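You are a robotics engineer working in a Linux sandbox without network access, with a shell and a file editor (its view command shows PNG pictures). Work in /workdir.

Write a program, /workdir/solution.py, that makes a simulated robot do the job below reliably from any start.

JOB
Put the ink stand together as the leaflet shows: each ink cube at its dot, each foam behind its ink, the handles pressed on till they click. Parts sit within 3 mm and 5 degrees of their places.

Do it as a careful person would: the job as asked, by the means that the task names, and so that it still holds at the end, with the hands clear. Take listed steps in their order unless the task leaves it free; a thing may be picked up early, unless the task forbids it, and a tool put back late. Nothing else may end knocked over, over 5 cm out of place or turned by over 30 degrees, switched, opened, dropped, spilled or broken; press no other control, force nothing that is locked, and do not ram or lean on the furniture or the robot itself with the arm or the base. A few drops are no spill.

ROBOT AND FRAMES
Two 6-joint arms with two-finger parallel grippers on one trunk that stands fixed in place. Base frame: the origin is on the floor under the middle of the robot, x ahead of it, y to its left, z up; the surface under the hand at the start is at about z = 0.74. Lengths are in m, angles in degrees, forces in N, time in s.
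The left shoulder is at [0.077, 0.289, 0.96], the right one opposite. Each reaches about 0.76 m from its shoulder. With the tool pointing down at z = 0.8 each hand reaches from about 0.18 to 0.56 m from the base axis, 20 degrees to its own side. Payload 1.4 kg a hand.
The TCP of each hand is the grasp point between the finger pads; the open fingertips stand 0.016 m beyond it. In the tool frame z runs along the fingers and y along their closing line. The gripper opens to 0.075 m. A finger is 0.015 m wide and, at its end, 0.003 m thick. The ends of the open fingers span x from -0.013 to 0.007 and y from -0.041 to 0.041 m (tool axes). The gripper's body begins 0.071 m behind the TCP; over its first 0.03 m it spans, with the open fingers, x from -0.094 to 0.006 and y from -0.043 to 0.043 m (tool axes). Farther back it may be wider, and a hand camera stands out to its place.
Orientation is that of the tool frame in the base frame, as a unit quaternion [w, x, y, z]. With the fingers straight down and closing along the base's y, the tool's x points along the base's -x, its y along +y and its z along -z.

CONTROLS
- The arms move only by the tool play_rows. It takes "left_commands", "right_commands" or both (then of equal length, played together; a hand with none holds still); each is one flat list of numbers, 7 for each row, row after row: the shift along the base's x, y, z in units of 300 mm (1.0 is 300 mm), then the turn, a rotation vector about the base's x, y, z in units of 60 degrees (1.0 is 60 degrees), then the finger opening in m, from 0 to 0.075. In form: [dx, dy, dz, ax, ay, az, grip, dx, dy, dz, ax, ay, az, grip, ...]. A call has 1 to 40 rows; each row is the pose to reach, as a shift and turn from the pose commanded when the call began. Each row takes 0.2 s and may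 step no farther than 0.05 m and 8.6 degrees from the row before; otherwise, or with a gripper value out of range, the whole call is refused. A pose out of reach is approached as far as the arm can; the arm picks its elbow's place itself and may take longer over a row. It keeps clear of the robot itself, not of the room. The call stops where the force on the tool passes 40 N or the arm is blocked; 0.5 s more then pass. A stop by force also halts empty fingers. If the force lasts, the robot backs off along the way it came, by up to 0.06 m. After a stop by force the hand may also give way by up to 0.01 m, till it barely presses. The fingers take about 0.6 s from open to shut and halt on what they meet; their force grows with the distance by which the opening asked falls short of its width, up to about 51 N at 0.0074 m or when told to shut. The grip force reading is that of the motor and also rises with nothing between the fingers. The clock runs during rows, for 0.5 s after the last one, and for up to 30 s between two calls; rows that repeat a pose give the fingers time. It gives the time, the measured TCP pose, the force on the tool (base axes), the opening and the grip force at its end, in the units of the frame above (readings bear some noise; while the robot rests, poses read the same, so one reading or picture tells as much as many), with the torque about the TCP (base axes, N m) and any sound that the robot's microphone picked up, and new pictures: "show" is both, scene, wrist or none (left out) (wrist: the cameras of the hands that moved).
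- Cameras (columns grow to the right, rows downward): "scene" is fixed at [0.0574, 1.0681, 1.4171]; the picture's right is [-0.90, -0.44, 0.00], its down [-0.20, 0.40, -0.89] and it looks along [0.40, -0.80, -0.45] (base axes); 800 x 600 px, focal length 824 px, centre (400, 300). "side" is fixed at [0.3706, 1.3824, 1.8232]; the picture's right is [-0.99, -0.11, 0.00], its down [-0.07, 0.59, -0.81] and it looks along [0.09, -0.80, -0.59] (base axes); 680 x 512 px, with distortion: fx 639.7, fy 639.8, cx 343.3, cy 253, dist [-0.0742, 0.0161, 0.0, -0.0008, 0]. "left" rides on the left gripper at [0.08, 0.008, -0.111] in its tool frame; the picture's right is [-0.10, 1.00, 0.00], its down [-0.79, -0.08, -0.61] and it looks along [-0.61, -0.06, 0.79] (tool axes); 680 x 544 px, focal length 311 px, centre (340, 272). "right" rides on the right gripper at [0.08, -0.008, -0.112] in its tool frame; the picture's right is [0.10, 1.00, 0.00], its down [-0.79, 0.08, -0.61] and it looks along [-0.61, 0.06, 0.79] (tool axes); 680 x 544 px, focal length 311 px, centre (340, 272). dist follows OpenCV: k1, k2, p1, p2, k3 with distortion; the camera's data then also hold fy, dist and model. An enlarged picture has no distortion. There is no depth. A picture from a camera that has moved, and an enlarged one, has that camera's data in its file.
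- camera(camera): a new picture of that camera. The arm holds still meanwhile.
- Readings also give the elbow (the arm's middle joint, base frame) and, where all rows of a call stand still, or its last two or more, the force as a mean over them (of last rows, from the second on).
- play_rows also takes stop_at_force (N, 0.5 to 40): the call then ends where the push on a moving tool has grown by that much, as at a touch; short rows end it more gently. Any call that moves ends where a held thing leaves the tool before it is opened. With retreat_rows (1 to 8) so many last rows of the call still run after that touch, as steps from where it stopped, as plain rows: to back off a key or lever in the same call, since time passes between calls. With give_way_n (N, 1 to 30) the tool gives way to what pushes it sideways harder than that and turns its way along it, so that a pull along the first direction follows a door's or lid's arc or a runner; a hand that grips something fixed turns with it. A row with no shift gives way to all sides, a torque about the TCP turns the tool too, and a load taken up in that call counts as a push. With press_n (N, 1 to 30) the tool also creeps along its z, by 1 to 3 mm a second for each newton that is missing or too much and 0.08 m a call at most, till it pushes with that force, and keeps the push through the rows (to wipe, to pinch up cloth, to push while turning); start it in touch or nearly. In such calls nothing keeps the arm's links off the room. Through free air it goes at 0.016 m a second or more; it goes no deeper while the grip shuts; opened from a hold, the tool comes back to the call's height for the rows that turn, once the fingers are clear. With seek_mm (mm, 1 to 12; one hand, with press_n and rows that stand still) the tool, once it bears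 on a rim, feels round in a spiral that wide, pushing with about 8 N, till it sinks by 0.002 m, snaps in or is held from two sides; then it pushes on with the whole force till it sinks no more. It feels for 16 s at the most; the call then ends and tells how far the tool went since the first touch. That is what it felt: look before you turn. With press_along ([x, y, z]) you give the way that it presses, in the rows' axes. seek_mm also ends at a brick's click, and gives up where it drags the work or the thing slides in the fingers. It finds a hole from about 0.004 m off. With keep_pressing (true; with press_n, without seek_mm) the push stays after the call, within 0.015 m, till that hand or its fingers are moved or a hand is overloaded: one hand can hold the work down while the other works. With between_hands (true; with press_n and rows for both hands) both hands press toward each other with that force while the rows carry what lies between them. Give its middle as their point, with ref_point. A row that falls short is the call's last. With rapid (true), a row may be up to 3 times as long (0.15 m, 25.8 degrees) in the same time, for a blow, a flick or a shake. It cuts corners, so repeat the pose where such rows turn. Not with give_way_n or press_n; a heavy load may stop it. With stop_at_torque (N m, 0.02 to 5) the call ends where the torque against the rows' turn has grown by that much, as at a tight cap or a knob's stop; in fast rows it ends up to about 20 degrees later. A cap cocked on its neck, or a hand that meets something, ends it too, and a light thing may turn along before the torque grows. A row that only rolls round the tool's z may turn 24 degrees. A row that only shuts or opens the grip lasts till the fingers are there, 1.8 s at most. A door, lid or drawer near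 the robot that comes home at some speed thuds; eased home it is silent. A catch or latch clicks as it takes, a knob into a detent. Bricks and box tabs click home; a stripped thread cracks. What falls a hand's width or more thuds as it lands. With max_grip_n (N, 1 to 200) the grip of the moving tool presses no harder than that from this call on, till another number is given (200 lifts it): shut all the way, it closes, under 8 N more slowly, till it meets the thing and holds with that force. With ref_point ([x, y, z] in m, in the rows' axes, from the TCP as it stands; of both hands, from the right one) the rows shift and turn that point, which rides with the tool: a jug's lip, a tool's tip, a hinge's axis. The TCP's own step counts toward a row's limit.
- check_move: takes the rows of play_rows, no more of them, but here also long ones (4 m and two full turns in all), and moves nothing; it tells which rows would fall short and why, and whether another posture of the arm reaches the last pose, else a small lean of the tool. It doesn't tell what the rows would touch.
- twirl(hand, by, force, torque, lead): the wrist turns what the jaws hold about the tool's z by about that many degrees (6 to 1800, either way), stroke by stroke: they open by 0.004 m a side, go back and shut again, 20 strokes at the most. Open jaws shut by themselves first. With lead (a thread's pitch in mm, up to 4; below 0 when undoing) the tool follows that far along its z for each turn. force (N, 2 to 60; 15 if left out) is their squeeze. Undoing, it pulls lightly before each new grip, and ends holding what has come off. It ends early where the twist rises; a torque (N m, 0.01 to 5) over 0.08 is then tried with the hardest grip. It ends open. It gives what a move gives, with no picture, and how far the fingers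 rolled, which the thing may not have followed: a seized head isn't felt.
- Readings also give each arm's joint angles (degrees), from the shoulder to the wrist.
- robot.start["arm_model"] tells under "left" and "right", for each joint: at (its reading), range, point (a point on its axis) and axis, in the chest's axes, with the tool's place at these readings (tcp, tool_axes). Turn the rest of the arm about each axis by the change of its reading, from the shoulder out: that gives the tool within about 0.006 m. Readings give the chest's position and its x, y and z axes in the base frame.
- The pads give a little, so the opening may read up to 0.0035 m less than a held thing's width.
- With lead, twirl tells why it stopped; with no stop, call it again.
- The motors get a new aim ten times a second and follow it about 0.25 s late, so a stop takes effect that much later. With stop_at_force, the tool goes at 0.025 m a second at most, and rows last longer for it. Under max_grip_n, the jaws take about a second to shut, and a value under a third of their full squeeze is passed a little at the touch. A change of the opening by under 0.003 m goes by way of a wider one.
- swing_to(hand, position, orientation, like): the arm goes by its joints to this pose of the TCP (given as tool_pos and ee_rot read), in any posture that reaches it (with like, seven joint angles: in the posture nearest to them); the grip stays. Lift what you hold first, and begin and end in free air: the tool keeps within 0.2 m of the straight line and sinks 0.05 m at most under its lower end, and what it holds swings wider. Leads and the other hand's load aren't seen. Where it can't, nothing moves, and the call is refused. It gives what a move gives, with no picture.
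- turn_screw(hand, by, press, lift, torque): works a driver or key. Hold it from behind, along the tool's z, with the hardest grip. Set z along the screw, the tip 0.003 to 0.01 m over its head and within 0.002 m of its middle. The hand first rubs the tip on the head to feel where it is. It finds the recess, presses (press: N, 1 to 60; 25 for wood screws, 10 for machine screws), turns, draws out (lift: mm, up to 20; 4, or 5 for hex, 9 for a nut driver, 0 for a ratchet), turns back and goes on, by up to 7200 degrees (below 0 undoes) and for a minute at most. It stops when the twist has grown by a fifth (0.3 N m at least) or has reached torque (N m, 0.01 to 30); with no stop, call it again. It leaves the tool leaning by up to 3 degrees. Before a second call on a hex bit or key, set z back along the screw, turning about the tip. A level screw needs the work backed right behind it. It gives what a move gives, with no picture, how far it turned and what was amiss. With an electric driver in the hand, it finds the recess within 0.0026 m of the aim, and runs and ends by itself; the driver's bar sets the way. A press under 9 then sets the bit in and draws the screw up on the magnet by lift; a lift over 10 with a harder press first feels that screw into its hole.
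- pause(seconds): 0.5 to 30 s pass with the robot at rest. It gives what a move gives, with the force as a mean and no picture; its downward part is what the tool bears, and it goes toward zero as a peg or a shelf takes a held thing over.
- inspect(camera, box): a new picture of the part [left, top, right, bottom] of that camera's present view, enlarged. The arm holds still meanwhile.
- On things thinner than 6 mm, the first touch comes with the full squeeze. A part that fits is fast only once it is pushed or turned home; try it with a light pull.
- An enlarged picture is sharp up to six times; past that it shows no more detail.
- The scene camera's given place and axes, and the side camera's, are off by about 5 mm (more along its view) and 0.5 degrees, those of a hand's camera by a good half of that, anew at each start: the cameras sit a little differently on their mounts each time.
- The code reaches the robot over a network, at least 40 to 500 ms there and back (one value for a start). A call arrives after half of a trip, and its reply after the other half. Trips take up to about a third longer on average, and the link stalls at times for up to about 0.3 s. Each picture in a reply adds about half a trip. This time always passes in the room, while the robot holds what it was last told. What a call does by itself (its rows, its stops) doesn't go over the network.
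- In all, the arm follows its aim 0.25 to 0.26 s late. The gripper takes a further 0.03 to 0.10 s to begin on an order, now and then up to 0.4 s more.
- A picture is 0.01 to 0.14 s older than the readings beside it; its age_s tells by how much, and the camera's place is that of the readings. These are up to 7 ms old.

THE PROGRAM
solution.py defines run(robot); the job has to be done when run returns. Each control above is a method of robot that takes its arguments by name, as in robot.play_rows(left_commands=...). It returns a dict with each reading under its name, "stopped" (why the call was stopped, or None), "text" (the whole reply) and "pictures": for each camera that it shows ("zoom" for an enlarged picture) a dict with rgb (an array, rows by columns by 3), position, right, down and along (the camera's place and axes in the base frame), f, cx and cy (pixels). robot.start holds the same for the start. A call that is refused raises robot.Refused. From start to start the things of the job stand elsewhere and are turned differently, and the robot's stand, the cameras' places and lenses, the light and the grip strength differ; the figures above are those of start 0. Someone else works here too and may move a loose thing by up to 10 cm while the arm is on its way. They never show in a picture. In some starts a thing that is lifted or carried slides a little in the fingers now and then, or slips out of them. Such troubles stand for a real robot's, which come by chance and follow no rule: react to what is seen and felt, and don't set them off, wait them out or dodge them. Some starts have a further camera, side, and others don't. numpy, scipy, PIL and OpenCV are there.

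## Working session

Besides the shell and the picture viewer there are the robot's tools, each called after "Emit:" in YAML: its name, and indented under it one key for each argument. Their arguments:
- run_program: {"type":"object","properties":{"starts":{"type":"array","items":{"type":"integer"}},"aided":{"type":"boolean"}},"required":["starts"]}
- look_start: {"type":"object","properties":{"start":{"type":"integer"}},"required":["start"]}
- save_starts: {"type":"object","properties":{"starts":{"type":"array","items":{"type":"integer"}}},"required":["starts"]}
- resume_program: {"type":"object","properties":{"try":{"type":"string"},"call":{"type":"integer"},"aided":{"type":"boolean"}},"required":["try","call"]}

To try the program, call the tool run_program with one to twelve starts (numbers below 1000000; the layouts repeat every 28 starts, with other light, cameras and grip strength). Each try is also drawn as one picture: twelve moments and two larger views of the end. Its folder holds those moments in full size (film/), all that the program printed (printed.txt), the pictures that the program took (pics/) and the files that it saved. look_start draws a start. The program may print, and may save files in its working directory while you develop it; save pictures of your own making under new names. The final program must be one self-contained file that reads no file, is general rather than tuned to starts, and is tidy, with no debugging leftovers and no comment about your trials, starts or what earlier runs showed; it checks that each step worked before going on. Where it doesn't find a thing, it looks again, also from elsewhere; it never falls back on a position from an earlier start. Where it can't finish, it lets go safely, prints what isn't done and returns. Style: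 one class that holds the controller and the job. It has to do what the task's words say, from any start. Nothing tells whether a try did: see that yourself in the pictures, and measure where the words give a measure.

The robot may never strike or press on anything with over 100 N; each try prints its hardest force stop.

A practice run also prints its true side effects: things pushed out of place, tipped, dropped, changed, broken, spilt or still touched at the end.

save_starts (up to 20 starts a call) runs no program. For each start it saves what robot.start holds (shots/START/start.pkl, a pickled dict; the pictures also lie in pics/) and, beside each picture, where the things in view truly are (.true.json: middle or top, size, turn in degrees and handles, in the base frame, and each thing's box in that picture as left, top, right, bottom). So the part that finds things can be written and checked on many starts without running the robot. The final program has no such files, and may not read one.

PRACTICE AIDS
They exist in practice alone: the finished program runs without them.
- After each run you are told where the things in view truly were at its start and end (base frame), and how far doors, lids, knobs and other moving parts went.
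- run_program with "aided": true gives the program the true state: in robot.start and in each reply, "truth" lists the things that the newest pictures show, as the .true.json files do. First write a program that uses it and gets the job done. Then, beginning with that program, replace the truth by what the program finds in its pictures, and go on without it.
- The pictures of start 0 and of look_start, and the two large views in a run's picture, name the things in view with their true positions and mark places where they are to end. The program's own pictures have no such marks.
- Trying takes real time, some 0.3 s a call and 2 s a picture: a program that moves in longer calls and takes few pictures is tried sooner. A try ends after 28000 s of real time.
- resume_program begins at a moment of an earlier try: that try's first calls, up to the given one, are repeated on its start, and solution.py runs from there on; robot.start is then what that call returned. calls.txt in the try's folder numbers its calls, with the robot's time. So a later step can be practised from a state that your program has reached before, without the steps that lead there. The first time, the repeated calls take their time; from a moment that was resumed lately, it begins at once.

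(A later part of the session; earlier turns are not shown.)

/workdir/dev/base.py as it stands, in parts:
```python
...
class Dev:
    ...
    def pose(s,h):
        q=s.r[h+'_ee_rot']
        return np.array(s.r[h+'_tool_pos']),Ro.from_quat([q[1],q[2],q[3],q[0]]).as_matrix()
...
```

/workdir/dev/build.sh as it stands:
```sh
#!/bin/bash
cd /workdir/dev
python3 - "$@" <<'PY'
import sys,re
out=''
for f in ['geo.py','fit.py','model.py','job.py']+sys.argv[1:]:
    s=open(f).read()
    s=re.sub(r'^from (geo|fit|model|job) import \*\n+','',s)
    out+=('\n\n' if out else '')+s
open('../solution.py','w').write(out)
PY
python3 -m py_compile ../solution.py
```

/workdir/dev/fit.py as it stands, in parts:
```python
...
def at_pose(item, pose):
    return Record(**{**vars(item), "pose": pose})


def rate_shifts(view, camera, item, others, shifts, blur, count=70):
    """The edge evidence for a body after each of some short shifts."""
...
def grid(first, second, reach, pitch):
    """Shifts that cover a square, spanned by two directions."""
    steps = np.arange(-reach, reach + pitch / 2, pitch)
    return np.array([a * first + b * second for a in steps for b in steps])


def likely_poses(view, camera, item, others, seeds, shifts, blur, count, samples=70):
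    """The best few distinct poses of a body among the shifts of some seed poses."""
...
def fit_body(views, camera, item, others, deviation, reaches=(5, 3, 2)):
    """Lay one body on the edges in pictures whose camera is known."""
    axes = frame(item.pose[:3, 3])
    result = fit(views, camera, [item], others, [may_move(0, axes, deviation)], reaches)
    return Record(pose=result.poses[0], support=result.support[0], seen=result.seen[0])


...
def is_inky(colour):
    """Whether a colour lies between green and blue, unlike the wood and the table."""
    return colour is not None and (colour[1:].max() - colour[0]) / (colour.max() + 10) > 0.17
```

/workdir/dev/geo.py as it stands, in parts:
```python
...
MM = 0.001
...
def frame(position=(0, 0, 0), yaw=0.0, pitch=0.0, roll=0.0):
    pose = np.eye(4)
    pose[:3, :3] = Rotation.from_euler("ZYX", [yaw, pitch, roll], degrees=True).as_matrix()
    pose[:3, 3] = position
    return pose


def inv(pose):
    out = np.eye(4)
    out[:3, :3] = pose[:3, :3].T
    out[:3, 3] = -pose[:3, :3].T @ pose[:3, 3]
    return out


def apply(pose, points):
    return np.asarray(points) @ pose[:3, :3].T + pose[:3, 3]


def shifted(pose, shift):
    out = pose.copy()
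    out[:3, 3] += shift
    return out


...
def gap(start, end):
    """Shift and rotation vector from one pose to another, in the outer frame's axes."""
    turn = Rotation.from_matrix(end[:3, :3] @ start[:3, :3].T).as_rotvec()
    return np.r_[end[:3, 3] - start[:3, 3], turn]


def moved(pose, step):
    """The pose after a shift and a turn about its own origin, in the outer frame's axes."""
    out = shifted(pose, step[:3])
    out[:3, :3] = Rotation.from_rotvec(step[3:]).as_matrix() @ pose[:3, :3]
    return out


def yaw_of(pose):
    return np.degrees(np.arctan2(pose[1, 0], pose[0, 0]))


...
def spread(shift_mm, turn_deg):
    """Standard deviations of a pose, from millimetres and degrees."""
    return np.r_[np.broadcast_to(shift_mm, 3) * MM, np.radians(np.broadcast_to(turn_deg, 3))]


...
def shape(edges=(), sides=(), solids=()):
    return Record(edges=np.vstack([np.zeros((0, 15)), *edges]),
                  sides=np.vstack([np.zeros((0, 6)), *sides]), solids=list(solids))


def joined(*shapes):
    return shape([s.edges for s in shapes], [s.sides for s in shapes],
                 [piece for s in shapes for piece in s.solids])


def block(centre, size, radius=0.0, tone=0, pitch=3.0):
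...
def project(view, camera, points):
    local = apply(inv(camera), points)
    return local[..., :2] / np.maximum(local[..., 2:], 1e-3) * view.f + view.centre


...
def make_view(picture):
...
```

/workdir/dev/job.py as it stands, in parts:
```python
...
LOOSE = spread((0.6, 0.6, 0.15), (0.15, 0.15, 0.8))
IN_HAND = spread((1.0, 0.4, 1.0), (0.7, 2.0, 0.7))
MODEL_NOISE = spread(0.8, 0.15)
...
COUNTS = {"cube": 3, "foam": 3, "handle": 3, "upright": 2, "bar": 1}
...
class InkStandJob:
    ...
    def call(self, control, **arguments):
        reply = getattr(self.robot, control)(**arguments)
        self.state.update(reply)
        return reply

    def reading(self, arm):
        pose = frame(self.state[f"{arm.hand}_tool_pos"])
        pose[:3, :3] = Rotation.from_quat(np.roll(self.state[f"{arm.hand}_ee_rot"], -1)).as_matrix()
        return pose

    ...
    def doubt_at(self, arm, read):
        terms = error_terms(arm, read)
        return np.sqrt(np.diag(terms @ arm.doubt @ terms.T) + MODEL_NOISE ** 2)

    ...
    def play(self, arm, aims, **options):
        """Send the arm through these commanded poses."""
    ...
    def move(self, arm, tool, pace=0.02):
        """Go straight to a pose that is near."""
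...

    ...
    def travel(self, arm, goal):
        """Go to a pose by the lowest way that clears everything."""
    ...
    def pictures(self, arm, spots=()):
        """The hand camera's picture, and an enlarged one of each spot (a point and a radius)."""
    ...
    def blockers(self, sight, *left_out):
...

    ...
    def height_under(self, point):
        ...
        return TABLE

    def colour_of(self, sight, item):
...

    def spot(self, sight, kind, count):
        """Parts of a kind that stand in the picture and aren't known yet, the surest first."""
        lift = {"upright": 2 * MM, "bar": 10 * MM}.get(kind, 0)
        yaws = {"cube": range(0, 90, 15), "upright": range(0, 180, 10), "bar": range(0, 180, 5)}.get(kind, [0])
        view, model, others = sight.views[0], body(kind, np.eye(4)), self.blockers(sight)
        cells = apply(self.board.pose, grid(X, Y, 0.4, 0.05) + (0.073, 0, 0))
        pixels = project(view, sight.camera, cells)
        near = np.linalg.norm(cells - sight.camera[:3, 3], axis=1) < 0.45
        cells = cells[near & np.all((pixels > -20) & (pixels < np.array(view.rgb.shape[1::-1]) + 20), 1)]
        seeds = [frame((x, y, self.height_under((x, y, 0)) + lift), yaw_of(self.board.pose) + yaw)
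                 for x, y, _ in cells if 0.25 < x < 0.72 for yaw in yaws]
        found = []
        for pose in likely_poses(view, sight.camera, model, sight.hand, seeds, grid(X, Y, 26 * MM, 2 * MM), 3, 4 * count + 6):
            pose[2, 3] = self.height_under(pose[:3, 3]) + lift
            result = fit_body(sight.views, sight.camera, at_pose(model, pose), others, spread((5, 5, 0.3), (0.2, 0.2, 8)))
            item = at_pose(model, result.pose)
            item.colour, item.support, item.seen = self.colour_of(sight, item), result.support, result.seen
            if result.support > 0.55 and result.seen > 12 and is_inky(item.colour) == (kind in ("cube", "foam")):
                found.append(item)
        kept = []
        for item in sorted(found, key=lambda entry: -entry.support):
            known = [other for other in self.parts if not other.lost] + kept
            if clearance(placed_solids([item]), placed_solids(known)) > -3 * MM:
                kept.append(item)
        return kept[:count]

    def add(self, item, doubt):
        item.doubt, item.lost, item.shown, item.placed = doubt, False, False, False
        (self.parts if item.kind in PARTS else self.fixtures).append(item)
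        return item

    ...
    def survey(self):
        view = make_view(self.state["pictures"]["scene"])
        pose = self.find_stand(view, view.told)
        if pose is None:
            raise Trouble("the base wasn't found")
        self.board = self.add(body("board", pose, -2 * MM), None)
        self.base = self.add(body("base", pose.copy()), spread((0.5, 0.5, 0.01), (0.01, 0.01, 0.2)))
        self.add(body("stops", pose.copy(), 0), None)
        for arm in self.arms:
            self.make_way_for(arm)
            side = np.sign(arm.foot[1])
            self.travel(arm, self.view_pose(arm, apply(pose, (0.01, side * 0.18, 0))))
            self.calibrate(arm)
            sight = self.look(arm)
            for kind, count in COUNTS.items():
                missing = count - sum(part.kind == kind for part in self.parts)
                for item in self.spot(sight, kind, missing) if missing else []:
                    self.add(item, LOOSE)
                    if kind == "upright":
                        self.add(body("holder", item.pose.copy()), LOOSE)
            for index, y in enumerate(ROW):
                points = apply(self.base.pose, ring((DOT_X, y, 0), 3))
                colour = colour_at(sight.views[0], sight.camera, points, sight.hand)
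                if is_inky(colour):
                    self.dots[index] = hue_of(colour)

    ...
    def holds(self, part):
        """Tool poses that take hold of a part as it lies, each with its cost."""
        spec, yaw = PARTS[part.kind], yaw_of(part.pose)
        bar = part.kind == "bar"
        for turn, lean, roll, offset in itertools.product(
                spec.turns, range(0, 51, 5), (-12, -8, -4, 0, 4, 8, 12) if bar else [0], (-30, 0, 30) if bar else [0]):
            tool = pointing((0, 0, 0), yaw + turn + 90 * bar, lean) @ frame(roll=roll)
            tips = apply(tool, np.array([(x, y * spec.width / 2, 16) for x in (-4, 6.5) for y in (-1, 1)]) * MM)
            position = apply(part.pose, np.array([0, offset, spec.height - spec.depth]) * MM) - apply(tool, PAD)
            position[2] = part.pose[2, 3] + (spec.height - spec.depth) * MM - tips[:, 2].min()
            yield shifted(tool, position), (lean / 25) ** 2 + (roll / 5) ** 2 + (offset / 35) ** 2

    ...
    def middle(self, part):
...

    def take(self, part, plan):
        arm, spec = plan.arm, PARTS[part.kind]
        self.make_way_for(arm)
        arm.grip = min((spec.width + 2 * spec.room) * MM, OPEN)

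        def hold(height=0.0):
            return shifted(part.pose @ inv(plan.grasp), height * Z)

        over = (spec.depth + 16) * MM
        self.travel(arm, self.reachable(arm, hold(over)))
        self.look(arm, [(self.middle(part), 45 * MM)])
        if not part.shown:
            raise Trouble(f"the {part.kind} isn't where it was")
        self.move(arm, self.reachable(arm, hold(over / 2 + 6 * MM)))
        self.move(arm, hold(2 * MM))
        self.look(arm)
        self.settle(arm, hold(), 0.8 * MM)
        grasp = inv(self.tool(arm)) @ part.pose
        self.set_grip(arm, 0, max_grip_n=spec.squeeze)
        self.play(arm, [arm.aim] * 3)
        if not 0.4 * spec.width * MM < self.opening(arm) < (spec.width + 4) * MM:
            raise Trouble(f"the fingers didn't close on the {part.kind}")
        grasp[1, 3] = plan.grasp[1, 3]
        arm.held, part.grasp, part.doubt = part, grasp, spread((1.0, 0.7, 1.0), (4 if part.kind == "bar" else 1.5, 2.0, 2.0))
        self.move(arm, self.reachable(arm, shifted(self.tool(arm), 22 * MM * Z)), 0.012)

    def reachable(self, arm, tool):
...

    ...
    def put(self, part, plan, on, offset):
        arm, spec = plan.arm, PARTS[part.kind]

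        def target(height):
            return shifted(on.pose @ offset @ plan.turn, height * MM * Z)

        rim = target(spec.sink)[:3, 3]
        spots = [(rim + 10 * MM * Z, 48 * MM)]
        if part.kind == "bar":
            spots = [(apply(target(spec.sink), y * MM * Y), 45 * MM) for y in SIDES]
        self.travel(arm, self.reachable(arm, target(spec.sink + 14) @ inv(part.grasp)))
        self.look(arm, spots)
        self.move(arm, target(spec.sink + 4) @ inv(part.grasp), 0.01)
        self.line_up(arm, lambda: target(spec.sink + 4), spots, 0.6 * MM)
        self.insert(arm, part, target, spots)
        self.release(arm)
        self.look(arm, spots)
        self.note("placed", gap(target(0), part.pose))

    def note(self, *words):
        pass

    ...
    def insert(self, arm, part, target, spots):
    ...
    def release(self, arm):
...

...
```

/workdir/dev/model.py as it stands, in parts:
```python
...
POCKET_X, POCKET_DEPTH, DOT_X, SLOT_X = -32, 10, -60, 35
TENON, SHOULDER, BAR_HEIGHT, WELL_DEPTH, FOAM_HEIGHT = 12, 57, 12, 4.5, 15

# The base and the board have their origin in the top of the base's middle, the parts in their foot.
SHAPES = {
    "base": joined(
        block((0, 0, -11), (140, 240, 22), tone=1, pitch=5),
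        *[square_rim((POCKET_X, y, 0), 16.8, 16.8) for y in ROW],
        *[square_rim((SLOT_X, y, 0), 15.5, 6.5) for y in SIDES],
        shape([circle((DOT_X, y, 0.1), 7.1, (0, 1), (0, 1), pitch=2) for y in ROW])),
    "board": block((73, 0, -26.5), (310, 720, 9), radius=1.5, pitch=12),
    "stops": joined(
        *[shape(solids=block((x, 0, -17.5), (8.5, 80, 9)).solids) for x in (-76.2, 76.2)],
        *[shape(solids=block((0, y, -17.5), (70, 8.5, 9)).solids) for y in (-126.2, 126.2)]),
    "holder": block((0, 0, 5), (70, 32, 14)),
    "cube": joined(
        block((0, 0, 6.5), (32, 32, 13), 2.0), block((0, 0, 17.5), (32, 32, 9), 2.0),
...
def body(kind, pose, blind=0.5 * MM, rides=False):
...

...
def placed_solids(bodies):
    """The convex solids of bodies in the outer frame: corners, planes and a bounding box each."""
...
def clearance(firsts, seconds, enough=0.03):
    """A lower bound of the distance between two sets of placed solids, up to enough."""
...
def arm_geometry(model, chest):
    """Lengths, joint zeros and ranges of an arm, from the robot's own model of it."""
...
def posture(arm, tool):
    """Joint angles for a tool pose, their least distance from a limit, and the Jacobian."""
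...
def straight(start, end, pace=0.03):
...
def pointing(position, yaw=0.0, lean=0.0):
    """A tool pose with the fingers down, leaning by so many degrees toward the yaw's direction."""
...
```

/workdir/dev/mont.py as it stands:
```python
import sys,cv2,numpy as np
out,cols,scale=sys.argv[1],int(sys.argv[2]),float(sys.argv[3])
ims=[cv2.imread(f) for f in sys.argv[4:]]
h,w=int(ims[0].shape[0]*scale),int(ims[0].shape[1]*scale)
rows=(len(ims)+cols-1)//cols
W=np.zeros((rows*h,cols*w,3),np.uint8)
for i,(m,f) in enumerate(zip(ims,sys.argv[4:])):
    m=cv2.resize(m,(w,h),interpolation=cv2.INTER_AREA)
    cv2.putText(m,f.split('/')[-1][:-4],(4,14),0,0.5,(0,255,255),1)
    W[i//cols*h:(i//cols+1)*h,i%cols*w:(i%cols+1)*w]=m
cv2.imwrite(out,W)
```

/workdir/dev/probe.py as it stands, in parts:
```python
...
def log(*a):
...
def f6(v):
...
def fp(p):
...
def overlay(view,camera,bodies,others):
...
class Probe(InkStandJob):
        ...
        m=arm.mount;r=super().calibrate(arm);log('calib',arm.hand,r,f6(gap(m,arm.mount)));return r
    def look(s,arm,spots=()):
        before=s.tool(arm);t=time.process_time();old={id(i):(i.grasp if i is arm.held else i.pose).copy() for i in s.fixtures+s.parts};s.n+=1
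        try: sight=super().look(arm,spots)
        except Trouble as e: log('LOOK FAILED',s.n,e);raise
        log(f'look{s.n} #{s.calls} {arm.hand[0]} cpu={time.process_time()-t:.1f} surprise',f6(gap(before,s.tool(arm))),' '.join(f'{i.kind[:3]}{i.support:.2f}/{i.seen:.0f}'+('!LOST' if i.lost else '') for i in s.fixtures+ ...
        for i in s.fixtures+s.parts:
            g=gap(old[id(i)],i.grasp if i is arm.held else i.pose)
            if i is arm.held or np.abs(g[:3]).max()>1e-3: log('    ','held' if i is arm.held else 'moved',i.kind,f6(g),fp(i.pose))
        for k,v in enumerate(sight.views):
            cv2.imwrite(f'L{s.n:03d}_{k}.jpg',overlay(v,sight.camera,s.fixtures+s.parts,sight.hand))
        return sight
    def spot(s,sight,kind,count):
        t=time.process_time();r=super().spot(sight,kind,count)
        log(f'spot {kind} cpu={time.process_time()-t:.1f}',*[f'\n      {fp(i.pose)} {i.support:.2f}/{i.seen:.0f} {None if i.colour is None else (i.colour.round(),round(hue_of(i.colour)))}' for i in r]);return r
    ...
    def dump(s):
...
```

View /workdir/pics/m.png

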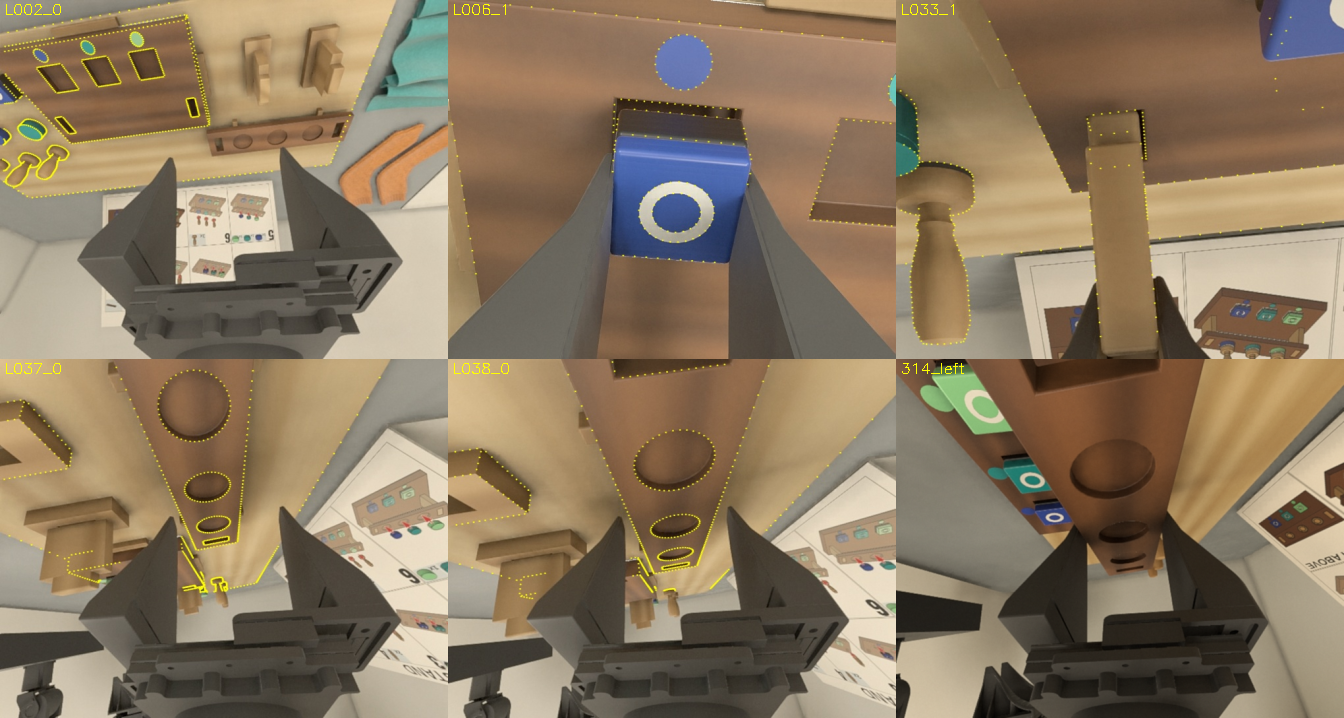

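```bash
cd /workdir/dev; python3 - <<'EOF'
s=open('probe.py').read()
s=s.replace("    def look(s,arm,spots=()):",'''    def pictures(s,arm,spots=()):
        v=super().pictures(arm,spots)
        st={k:x for k,x in vars(s).items() if k not in('robot','state')};st['state']={k:x for k,x in s.state.items() if k!='pictures'}
        pickle.dump((st,arm,spots,[(cv2.imencode('.png',x.rgb)[1],x.told,x.f,x.centre) for x in v]),open(f'S{s.n:03d}.pkl','wb'))
        return v
    def look(s,arm,spots=()):''')
open('probe.py','w').write(s)
open('replay.py','w').write('''import pickle,sys,os
os.chdir('/workdir/pics')
exec(open('/workdir/dev/job.py').read().replace('from model import *','sys.path.insert(0,"/workdir/dev")\\nfrom model import *'))
exec(open('/workdir/dev/probe.py').read().replace("open('log.txt','w')","sys.stdout"))
def load(run,n):
    st,arm,spots,vs=pickle.load(open(f'/workdir/runs/{run}/S{n:03d}.pkl','rb'))
    j=Probe.__new__(Probe);vars(j).update(st);j.n=n-1
    for i in j.fixtures+j.parts: i.shape=SHAPES[i.kind]
    views=[make_view(dict(rgb=cv2.imdecode(b,1),right=T[:3,0],down=T[:3,1],along=T[:3,2],position=T[:3,3],f=f,cx=c[0]+.5,cy=c[1]+.5)) for b,T,f,c in vs]
    j.pictures=lambda a,s=():views
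    return j,arm,spots
''')
s=open('job.py').read()
s=s.replace('''                spec.turns, range(0, 51, 5), (-12, -8, -4, 0, 4, 8, 12) if bar else [0], (-30, 0, 30) if bar else [0]):
            tool = pointing((0, 0, 0), yaw + turn + 90 * bar, lean) @ frame(roll=roll)''','''                spec.turns, range(-30 * bar, 51, 5), range(-12, 13, 3) if bar else [0], range(-60, 61, 20) if bar else [0]):
            tool = frame(yaw=yaw + turn + 90 * bar, roll=roll) @ pointing((0, 0, 0), 0, lean)''')
open('job.py','w').write(s)
EOF
cat > x3.py <<'EOF'
def run(robot):
    j=Probe(robot);j.survey();print({k:sum(p.kind==k for p in j.parts) for k in COUNTS},j.dots)
EOF
./build.sh probe.py x3.py
cat > t13.py <<'EOF'
from model import *
import pickle
st=pickle.load(open('/workdir/shots/0/start.pkl','rb'))
A={h:arm_geometry(st['arm_model'][h],np.array([0,0,.96])) for h in('left','right')}
for y0 in(.095,.045,-.005,-.055):
  for h in A:
    for yaw in(-90,90):
      o=[]
      for off in (0,30,60):
        best=[]
        for lean in range(-45,46,5):
          for roll in range(0,13,3):
            s=1 if h=='left' else -1
            R=frame(yaw=yaw,roll=-np.sign(yaw)*roll)@pointing((0,0,0),0,lean)
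            m=min(posture(A[h],shifted(R,p)).margin for p in [(.527,y0+s*off,.83),(.527,y0+s*off,.855)]+[(.605,y0+.232+off,.775)]*(h=='left'))
            if m>5: best.append((abs(lean)/25+roll/8,lean,roll,round(m)))
        o.append((off,min(best)[1:] if best else None))
      print(y0,h,yaw,o)
EOF
python3 t13.py
```

```text
0.095 left -90 [(0, (0, 9, 9)), (30, None), (60, None)]
0.095 left 90 [(0, (0, 9, 8)), (30, None), (60, None)]
0.095 right -90 [(0, None), (30, None), (60, None)]
0.095 right 90 [(0, (45, 6, 7)), (30, None), (60, None)]
0.045 left -90 [(0, (10, 9, 6)), (30, None), (60, None)]
0.045 left 90 [(0, (-10, 9, 6)), (30, None), (60, None)]
0.045 right -90 [(0, None), (30, None), (60, None)]
0.045 right 90 [(0, (45, 0, 10)), (30, None), (60, None)]
-0.005 left -90 [(0, (25, 9, 12)), (30, None), (60, None)]
-0.005 left 90 [(0, None), (30, None), (60, None)]
-0.005 right -90 [(0, (-35, 9, 5)), (30, None), (60, None)]
-0.005 right 90 [(0, (35, 0, 7)), (30, None), (60, None)]
-0.055 left -90 [(0, (40, 6, 5)), (30, None), (60, None)]
-0.055 left 90 [(0, None), (30, None), (60, None)]
-0.055 right -90 [(0, (-5, 0, 6)), (30, None), (60, None)]
-0.055 right 90 [(0, (25, 0, 6)), (30, None), (60, None)]
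```

Emit:
run_program:
  starts: [8,11,26]

```text
start 8: the program ran to its end; ended at 33 s after 10 calls; force stops 0; side effects: none; picture: runs/011_start8/film.png
truly, at the start (base frame, m): beech upright middle [0.49, 0.195, 0.785], turned -90.0 degrees; beech upright middle [0.49, 0.275, 0.785], turned -90.0 degrees; well bar middle [0.605, 0.227, 0.765], turned -90.0 degrees; mint green ink cube middle [0.47, -0.248, 0.76], turned -90.0 degrees; mint green blending foam middle [0.535, -0.316, 0.756], turned -90.0 degrees; teal ink cube middle [0.451, -0.317, 0.76], turned -163.0 degrees; teal blending foam middle [0.535, -0.18, 0.756], turned -90.0 degrees; blue ink cube middle [0.465, -0.164, 0.76], turned -2.0 degrees; blue blending foam middle [0.535, -0.248, 0.756], turned -90.0 degrees; beech handle middle [0.591, -0.181, 0.78], turned 52.0 degrees; beech handle middle [0.6, -0.248, 0.78], turned -90.0 degrees; beech handle middle [0.6, -0.316, 0.78], turned -90.0 degrees; ink stand base middle [0.492, -0.005, 0.76], turned -90.0 degrees; ink project board middle [0.565, -0.005, 0.751], turned -90.0 degrees
truly, at the end (base frame, m): beech upright middle [0.49, 0.195, 0.785], turned -90.0 degrees; beech upright middle [0.49, 0.275, 0.785], turned -90.0 degrees; well bar middle [0.605, 0.227, 0.765], turned -90.0 degrees; mint green ink cube middle [0.47, -0.248, 0.76], turned -90.0 degrees; mint green blending foam middle [0.535, -0.316, 0.756], turned -90.0 degrees; teal ink cube middle [0.451, -0.317, 0.76], turned -163.0 degrees; teal blending foam middle [0.535, -0.18, 0.756], turned -90.0 degrees; blue ink cube middle [0.465, -0.164, 0.76], turned -2.0 degrees; blue blending foam middle [0.535, -0.248, 0.756], turned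 -90.0 degrees; beech handle middle [0.591, -0.181, 0.78], turned 52.0 degrees; beech handle middle [0.6, -0.248, 0.78], turned -90.0 degrees; beech handle middle [0.6, -0.316, 0.78], turned -90.0 degrees; ink stand base middle [0.492, -0.005, 0.76], turned -90.0 degrees; ink project board middle [0.565, -0.005, 0.751], turned -90.0 degrees; teal tea towel middle [0.507, 0.507, 0.749], its own corners [[0.405, 0.629, 0.741], [0.416, 0.385, 0.741], [0.596, 0.382, 0.742], [0.607, 0.627, 0.741]], 53% lying open; ink stand leaflet middle [0.848, 0.018, 0.873], turned -92.0 degrees
{'cube': 3, 'foam': 3, 'handle': 3, 'upright': 1, 'bar': 1} [np.float64(229.04285659064), np.float64(171.78416651226982), np.float64(106.31948292463635)]

start 11: the program ran to its end; ended at 30 s after 10 calls; force stops 0; side effects: none; picture: runs/011_start11/film.png
truly, at the start (base frame, m): beech upright middle [0.49, 0.295, 0.785], turned -90.0 degrees; beech upright middle [0.49, 0.375, 0.785], turned -90.0 degrees; well bar middle [0.605, 0.327, 0.765], turned -90.0 degrees; mint green ink cube middle [0.47, -0.148, 0.76], turned -90.0 degrees; mint green blending foam middle [0.541, -0.205, 0.756], turned -67.0 degrees; teal ink cube middle [0.47, -0.216, 0.76], turned -90.0 degrees; teal blending foam middle [0.535, -0.08, 0.756], turned -90.0 degrees; blue ink cube middle [0.47, -0.08, 0.76], turned -90.0 degrees; blue blending foam middle [0.535, -0.148, 0.756], turned -90.0 degrees; beech handle middle [0.6, -0.08, 0.78], turned -90.0 degrees; beech handle middle [0.6, -0.148, 0.78], turned -90.0 degrees; beech handle middle [0.6, -0.216, 0.78], turned -90.0 degrees; ink stand base middle [0.492, 0.095, 0.76], turned -90.0 degrees; ink project board middle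 [0.565, 0.095, 0.751], turned -90.0 degrees
truly, at the end (base frame, m): beech upright middle [0.49, 0.295, 0.785], turned -90.0 degrees; beech upright middle [0.49, 0.375, 0.785], turned -90.0 degrees; well bar middle [0.605, 0.327, 0.765], turned -90.0 degrees; mint green ink cube middle [0.47, -0.148, 0.76], turned -90.0 degrees; mint green blending foam middle [0.541, -0.205, 0.756], turned -67.0 degrees; teal ink cube middle [0.47, -0.216, 0.76], turned -90.0 degrees; teal blending foam middle [0.535, -0.08, 0.756], turned -90.0 degrees; blue ink cube middle [0.47, -0.08, 0.76], turned -90.0 degrees; blue blending foam middle [0.535, -0.148, 0.756], turned -90.0 degrees; beech handle middle [0.6, -0.08, 0.78], turned -90.0 degrees; beech handle middle [0.6, -0.148, 0.78], turned -90.0 degrees; beech handle middle [0.6, -0.216, 0.78], turned -90.0 degrees; ink stand base middle [0.492, 0.095, 0.76], turned -90.0 degrees; ink project board middle [0.565, 0.095, 0.751], turned -90.0 degrees; teal tea towel middle [0.507, 0.607, 0.749], its own corners [[0.405, 0.729, 0.741], [0.416, 0.485, 0.741], [0.596, 0.482, 0.742], [0.607, 0.727, 0.741]], 53% lying open; ink stand leaflet middle [0.836, 0.088, 0.873], turned -90.0 degrees
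{'cube': 3, 'foam': 3, 'handle': 3, 'upright': 1, 'bar': 1} [np.float64(227.60688328316357), np.float64(175.31327195296436), np.float64(116.52378829906465)]

start 26: the program ran to its end; ended at 33 s after 10 calls; force stops 0; side effects: none; picture: runs/011_start26/film.png
truly, at the start (base frame, m): beech upright middle [0.49, 0.145, 0.785], turned -90.0 degrees; beech upright middle [0.49, 0.225, 0.785], turned -90.0 degrees; well bar middle [0.605, 0.177, 0.765], turned -90.0 degrees; mint green ink cube middle [0.457, -0.303, 0.76], turned -168.0 degrees; mint green blending foam middle [0.524, -0.386, 0.756], turned -172.0 degrees; teal ink cube middle [0.47, -0.366, 0.76], turned -90.0 degrees; teal blending foam middle [0.535, -0.23, 0.756], turned -90.0 degrees; blue ink cube middle [0.47, -0.23, 0.76], turned -90.0 degrees; blue blending foam middle [0.535, -0.298, 0.756], turned -90.0 degrees; beech handle middle [0.6, -0.23, 0.78], turned -90.0 degrees; beech handle middle [0.6, -0.298, 0.78], turned -90.0 degrees; beech handle middle [0.62, -0.382, 0.78], turned -76.0 degrees; ink stand base middle [0.492, -0.055, 0.76], turned -90.0 degrees; ink project board middle [0.565, -0.055, 0.751], turned -90.0 degrees
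truly, at the end (base frame, m): beech upright middle [0.49, 0.145, 0.785], turned -90.0 degrees; beech upright middle [0.49, 0.225, 0.785], turned -90.0 degrees; well bar middle [0.605, 0.177, 0.765], turned -90.0 degrees; mint green ink cube middle [0.457, -0.303, 0.76], turned -168.0 degrees; mint green blending foam middle [0.524, -0.386, 0.756], turned -172.0 degrees; teal ink cube middle [0.47, -0.366, 0.76], turned -90.0 degrees; teal blending foam middle [0.535, -0.23, 0.756], turned -90.0 degrees; blue ink cube middle [0.47, -0.23, 0.76], turned -90.0 degrees; blue blending foam middle [0.535, -0.298, 0.756], turned -90.0 degrees; beech handle middle [0.6, -0.23, 0.78], turned -90.0 degrees; beech handle middle [0.6, -0.298, 0.78], turned -90.0 degrees; beech handle middle [0.62, -0.382, 0.78], turned -76.0 degrees; ink stand base middle [0.492, -0.055, 0.76], turned -90.0 degrees; ink project board middle [0.565, -0.055, 0.751], turned -90.0 degrees; teal tea towel middle [0.507, 0.457, 0.749], its own corners [[0.405, 0.579, 0.741], [0.416, 0.335, 0.741], [0.596, 0.332, 0.742], [0.607, 0.577, 0.741]], 53% lying open; ink stand leaflet middle [0.865, -0.016, 0.873], turned -88.0 degrees
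{'cube': 3, 'foam': 3, 'handle': 3, 'upright': 2, 'bar': 1} [np.float64(227.6391334790222), np.float64(181.98746431842426), np.float64(133.3719656762207)]
```

```bash
cd /workdir/dev; sed -i 's/y0+s\*off,/y0+s*off*MM,/g; s/y0+.232+off,/y0+.232+off*MM,/' t13.py; python3 t13.py | grep left; cat > t14.py <<'EOF'
exec(open('/workdir/dev/replay.py').read())
for run in('011_start8','011_start11'):
    j,arm,spots=load(run,2);s=j.look(arm)
    U=[Record(shape=joined(SHAPES['upright'],SHAPES['holder']),kind='upright',pose=j.board.pose@frame((-.002,y,-.02)),blind=.0005,rides=False) for y in(.2,.28)]
    for u in U:
        for sh in(u.shape,SHAPES['upright']):
            u.shape=sh
            r=fit_body(s.views,s.camera,u,s.hand,spread((5,5,.3),(.2,.2,8)));print(fp(r.pose),r.support,r.seen,rate_shifts(s.views[0],s.camera,u,s.hand,grid(X,Y,.004,.001),3).max())
    for p in likely_poses(s.views[0],s.camera,U[0],s.hand,[shifted(U[0].pose@frame(yaw=a),d) for d in grid(X,Y,.1,.05) for a in range(0,180,10)],grid(X,Y,.026,.002),3,6): print('   ',fp(p),rate_shifts(s.views[0],s.camera,at_pose(U[0],p),s.hand,np.zeros((1,3)),3))
    im=overlay(s.views[0],s.camera,U,s.hand)[20:200,330:560];cv2.imwrite(run+'.png',cv2.resize(np.hstack([im,s.views[0].rgb[20:200,330:560,::-1]]),None,fx=2.5,fy=2.5,interpolation=cv2.INTER_CUBIC))
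EOF
python3 t14.py | cut -c1-150; cd ../pics; python3 ../dev/mont.py m.png 1 1 011_start8.png 011_start11.png
```

```text
0.095 left -90 [(0, (0, 9, 9)), (30, (0, 9, 12)), (60, (0, 9, 11))]
0.095 left 90 [(0, (0, 9, 8)), (30, (5, 9, 8)), (60, (0, 12, 9))]
0.045 left -90 [(0, (10, 9, 6)), (30, (5, 9, 10)), (60, (0, 9, 13))]
0.045 left 90 [(0, (-10, 9, 6)), (30, (0, 9, 6)), (60, (0, 9, 8))]
-0.005 left -90 [(0, (25, 9, 12)), (30, (15, 9, 7)), (60, (10, 9, 10))]
-0.005 left 90 [(0, None), (30, (-20, 9, 6)), (60, (-5, 9, 5))]
-0.055 left -90 [(0, (40, 6, 5)), (30, (30, 9, 13)), (60, (20, 9, 8))]
-0.055 left 90 [(0, None), (30, None), (60, (-30, 12, 5))]
look2 #10 l cpu=2.1 surprise [18.3 -18.6 -0.4 | 0.9 0.6 -1.4] boa0.93/90 bas0.88/309 cub0.95/16 foa0.78/17 han0.91/26 han0.90/26
(507.6 174.1 751.0 | 0.2 -0.0 0.0) 0.5682192976349912 96.3120897855137 0.51708275
(507.5 173.8 751.0 | 1.2 0.0 0.0) 0.443873842780349 47.63852155896403 0.51559067
(507.2 254.1 751.0 | 0.5 0.0 -0.0) 0.7869156364723304 99.70299942312553 0.6925128
(507.2 254.1 751.0 | 0.8 0.0 -0.0) 0.6734631501570612 52.5926694182991 0.5630771
    (502.3 105.9 751.0 | 0.4 0.0 0.0) [0.5303485]
    (502.3 97.9 751.0 | 170.4 0.0 0.0) [0.4986899]
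    (494.3 159.9 751.0 | 0.4 0.0 0.0) [0.57570696]
    (506.3 253.9 751.0 | 0.4 0.0 0.0) [0.5541626]
    (506.3 241.9 751.0 | 0.4 0.0 0.0) [0.58528847]
    (478.3 105.9 751.0 | 0.4 0.0 0.0) [0.45718315]
look2 #10 l cpu=0.2 surprise [5.9 1.9 -0.8 | 0.3 2.3 -0.6] boa0.94/108 bas0.93/290 foa0.78/17 han0.93/21 han0.96/26
(496.1 294.5 751.0 | -0.5 -0.0 0.0) 0.6951155688485725 79.7496083605565 0.57468396
(496.1 295.4 751.0 | 1.3 0.0 0.0) 0.7079587121989029 40.29043579964429 0.6674199
(496.6 374.6 751.0 | -0.1 0.0 -0.0) 0.8614439414870492 89.24266168377079 0.66071707
(496.7 374.8 751.0 | 0.2 0.0 0.0) 0.6612472709604584 47.25215965957195 0.54837155
    (495.6 294.6 751.0 | -0.4 0.0 0.0) [0.647898]
    (395.6 370.6 751.0 | 99.6 0.0 0.0) [0.30376625]
    (493.6 364.6 751.0 | 9.6 0.0 0.0) [0.5819409]
    (485.6 362.6 751.0 | 169.6 0.0 0.0) [0.5697298]
    (473.6 280.6 751.0 | -0.4 0.0 0.0) [0.533588]
    (481.6 280.6 751.0 | 169.6 0.0 0.0) [0.5416055]
```

View /workdir/pics/m.png

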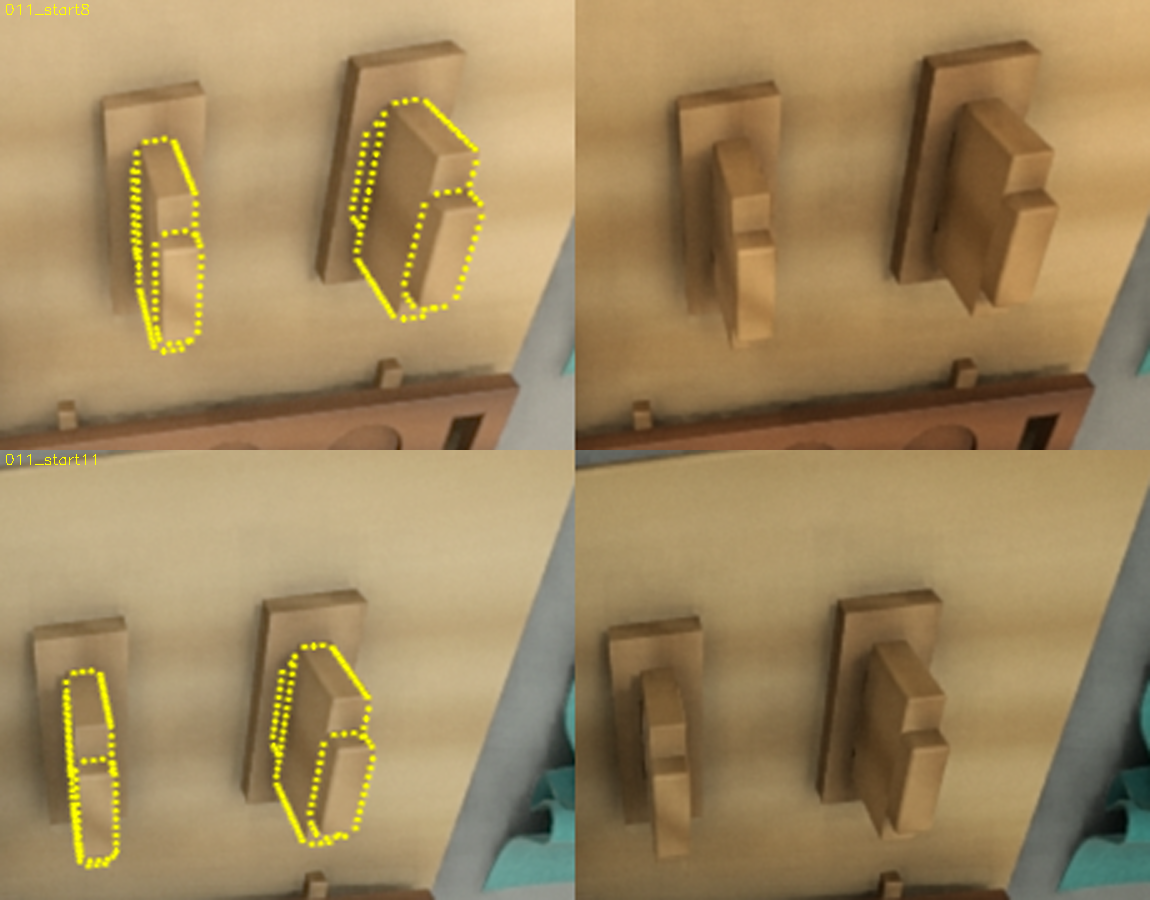

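```bash
cd /workdir/dev; python3 - <<'EOF'
s=open('model.py').read()
s=s.replace('''    "stops": joined(
''','''    "stops": joined(
        *[block((x, y, -15), (70, 32, 14)) for x, y, _ in HOMES["upright"]],
        *[block((113, 232 + y, -17), (70, 8, 10)) for y in (-70, 70)],
''')
s=s.replace('''    "holder": block((0, 0, 5), (70, 32, 14)),
''','')
s=s.replace('''
# The base and the board have''','''# Where the board's holders and rests carry the tall and the long parts.
HOMES = {"upright": [(-2, 200, -20), (-2, 280, -20)], "bar": [(113, 232, -12)]}

# The base and the board have''')
open('model.py','w').write(s)

s=open('job.py').read()
a=s.index("    def spot("); b=s.index("    def add(")
s=s[:a]+'''    def confirmed(self, sight, kind, guesses, count, least=0.55):
        """Those guessed poses at which a part of this kind shows that isn't known yet."""
        model, others, found = body(kind, np.eye(4)), self.blockers(sight), []
        for pose in guesses:
            result = fit_body(sight.views, sight.camera, at_pose(model, pose), others, spread((5, 5, 0.3), (0.2, 0.2, 8)))
            item = at_pose(model, result.pose)
            item.colour, item.support, item.seen = self.colour_of(sight, item), result.support, result.seen
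            if result.support > least and result.seen > 12 and is_inky(item.colour) == (kind in ("cube", "foam")):
                found.append(item)
        kept = []
        for item in sorted(found, key=lambda entry: -entry.support):
            known = [other for other in self.parts if not other.lost] + kept
            if clearance(placed_solids([item]), placed_solids(known)) > -3 * MM:
                kept.append(item)
        return kept[:count]

    def spot(self, sight, kind, count, anywhere=False):
        """Parts of a kind that stand in the picture and aren't known yet, the surest first."""
        if kind in HOMES and not anywhere:
            homes = [self.board.pose @ frame(np.array(home) * MM) for home in HOMES[kind]]
            return self.confirmed(sight, kind, homes, count, 0.4)
        yaws = {"cube": range(0, 90, 15), "upright": range(0, 180, 10), "bar": range(0, 180, 5)}.get(kind, [0])
        view, model = sight.views[0], body(kind, np.eye(4))
        cells = apply(self.board.pose, grid(X, Y, 0.4, 0.05) + (0.073, 0, 0))
        pixels = project(view, sight.camera, cells)
        near = np.linalg.norm(cells - sight.camera[:3, 3], axis=1) < 0.45
        cells = cells[near & np.all((pixels > -20) & (pixels < np.array(view.rgb.shape[1::-1]) + 20), 1)]
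        seeds = [frame((x, y, self.height_under((x, y, 0))), yaw_of(self.board.pose) + yaw)
                 for x, y, _ in cells if 0.25 < x < 0.72 for yaw in yaws]
        guesses = likely_poses(view, sight.camera, model, sight.hand, seeds, grid(X, Y, 26 * MM, 2 * MM), 3, 4 * count + 6)
        for pose in guesses:
            pose[2, 3] = self.height_under(pose[:3, 3])
        return self.confirmed(sight, kind, guesses, count)

'''+s[b:]
s=s.replace('''                    if kind == "upright":
                        self.add(body("holder", item.pose.copy()), LOOSE)
''','')
s=s.replace("apply(pose, (0.01, side * 0.18, 0))","apply(pose, (0.01, side * 0.15, 0))")
s=s.replace("(lean / 25) ** 2 + (roll / 5) ** 2 + (offset / 35) ** 2","(lean / (15 if bar else 25)) ** 2 + (roll / 8) ** 2 + (offset / 60) ** 2")
# load doubt + look after lift
s=s.replace('''        return np.sqrt(np.diag(terms @ arm.doubt @ terms.T) + MODEL_NOISE ** 2)''','''        return np.sqrt(np.diag(terms @ arm.doubt @ terms.T) + MODEL_NOISE ** 2)''')
s=s.replace('''        self.move(arm, self.reachable(arm, shifted(self.tool(arm), 22 * MM * Z)), 0.012)
''','''        self.move(arm, self.reachable(arm, shifted(self.tool(arm), 28 * MM * Z)), 0.012)
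        arm.sag = gap(self.reading(arm), arm.aim) * (0.7 if part.kind == "bar" else 0.3)
        self.look(arm, [(self.middle(part), 45 * MM)])
''')
s=s.replace('''        self.release(arm)
        self.look(arm, spots)''','''        self.release(arm)
        part.pose = target(0)
        self.look(arm, spots)''')
open('job.py','w').write(s)
s=open('probe.py').read()
s=s.replace("def spot(s,sight,kind,count):","def spot(s,sight,kind,count,*a):").replace("super().spot(sight,kind,count)","super().spot(sight,kind,count,*a)")
open('probe.py','w').write(s)
EOF
cat > x4.py <<'EOF'
def run(robot):
    j=Probe(robot);j.survey()
    up=sorted((p for p in j.parts if p.kind=='upright'),key=lambda p:p.pose[1,3])
    part=up[0];off=frame(np.array((SLOT_X,102,-TENON))*MM)
    plan=j.plan(part,j.base.pose@off,j.base);j.note('plan',plan);j.take(part,plan);arm=plan.arm
    target=lambda h:shifted(j.base.pose@off@plan.turn,h*MM*Z)
    spots=[(target(22)[:3,3],48*MM)]
    j.travel(arm,j.reachable(arm,target(26)@inv(part.grasp)));j.look(arm,spots);part.doubt=IN_HAND
    left=lambda:gap(target(0),j.tool(arm)@part.grasp)
    def go(aim,pace=.004): j.play(arm,straight(arm.aim,aim,pace)+[aim])
    for mode in('push','spiral','seek'):
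      for k,d in enumerate([(0,0),(1.5,0),(0,1.5),(-1.5,0),(0,-1.5),(1.5,1.5),(-2,-2)]):
        d=np.r_[d,0]*MM
        j.move(arm,shifted(target(16),d)@inv(part.grasp),.01);j.look(arm,spots)
        m=gap(part.pose,shifted(target(12),d));m[2]-=.002
        go(moved(arm.aim,m));a=left()
        try:
          if mode=='push':
            go(shifted(arm.aim,-.015*Z))
          elif mode=='spiral':
            go(shifted(arm.aim,-.004*Z));c=arm.aim
            t=np.arange(1,37);r=np.minimum(t/30,1)*.006
            j.play(arm,[shifted(c,(q*np.cos(w),q*np.sin(w),0)) for q,w in zip(r,t*np.pi/4)]+[c,c])
          else:
            r=j.call('play_rows',**{arm.hand+'_commands':[0,0,0,0,0,0,0]*3},press_n=5,press_along=[0,0,-1],seek_mm=4)
            arm.aim=j.reading(arm)
        except Trouble as e: log('ERR',e)
        b=left();j.look(arm,spots)
        log('RES',mode,d*1000,'land',f6(a),'after',f6(b),'seen',f6(gap(target(0),part.pose)),j.state[arm.hand+'_wrist_force'],j.state['time_s'])
        go(shifted(j.reading(arm),.022*Z),.01)
        arm.sag=np.zeros(6)
EOF
./build.sh probe.py x4.py
```

```text
(no output)
```

Emit:
run_program:
  starts: [11]

```text
start 11: the program ran to its end; ended at 371 s after 207 calls; force stops 0; side effects: is upright0 is still touched; picture: runs/012_start11/film.png
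truly, at the start (base frame, m): beech upright middle [0.49, 0.295, 0.785], turned -90.0 degrees; beech upright middle [0.49, 0.375, 0.785], turned -90.0 degrees; well bar middle [0.605, 0.327, 0.765], turned -90.0 degrees; mint green ink cube middle [0.47, -0.148, 0.76], turned -90.0 degrees; mint green blending foam middle [0.541, -0.205, 0.756], turned -67.0 degrees; teal ink cube middle [0.47, -0.216, 0.76], turned -90.0 degrees; teal blending foam middle [0.535, -0.08, 0.756], turned -90.0 degrees; blue ink cube middle [0.47, -0.08, 0.76], turned -90.0 degrees; blue blending foam middle [0.535, -0.148, 0.756], turned -90.0 degrees; beech handle middle [0.6, -0.08, 0.78], turned -90.0 degrees; beech handle middle [0.6, -0.148, 0.78], turned -90.0 degrees; beech handle middle [0.6, -0.216, 0.78], turned -90.0 degrees; ink stand base middle [0.492, 0.095, 0.76], turned -90.0 degrees; ink project board middle [0.565, 0.095, 0.751], turned -90.0 degrees
truly, at the end (base frame, m): beech upright middle [0.53, 0.194, 0.798], turned -91.0 degrees; beech upright middle [0.491, 0.374, 0.785], turned -90.0 degrees; well bar middle [0.606, 0.326, 0.765], turned -90.0 degrees; mint green ink cube middle [0.471, -0.149, 0.76], turned -90.0 degrees; mint green blending foam middle [0.542, -0.206, 0.756], turned -67.0 degrees; teal ink cube middle [0.471, -0.217, 0.76], turned -90.0 degrees; teal blending foam middle [0.536, -0.081, 0.756], turned -90.0 degrees; blue ink cube middle [0.471, -0.081, 0.76], turned -90.0 degrees; blue blending foam middle [0.536, -0.149, 0.756], turned -90.0 degrees; beech handle middle [0.601, -0.081, 0.78], turned -90.0 degrees; beech handle middle [0.601, -0.149, 0.78], turned -90.0 degrees; beech handle middle [0.601, -0.217, 0.78], turned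 -90.0 degrees; ink stand base middle [0.493, 0.094, 0.76], turned -91.0 degrees; ink project board middle [0.566, 0.094, 0.751], turned -90.0 degrees; ink stand leaflet middle [0.836, 0.088, 0.873], turned -90.0 degrees; teal tea towel middle [0.507, 0.607, 0.749], its own corners [[0.405, 0.729, 0.741], [0.416, 0.485, 0.741], [0.596, 0.482, 0.742], [0.607, 0.727, 0.741]], 53% lying open
```

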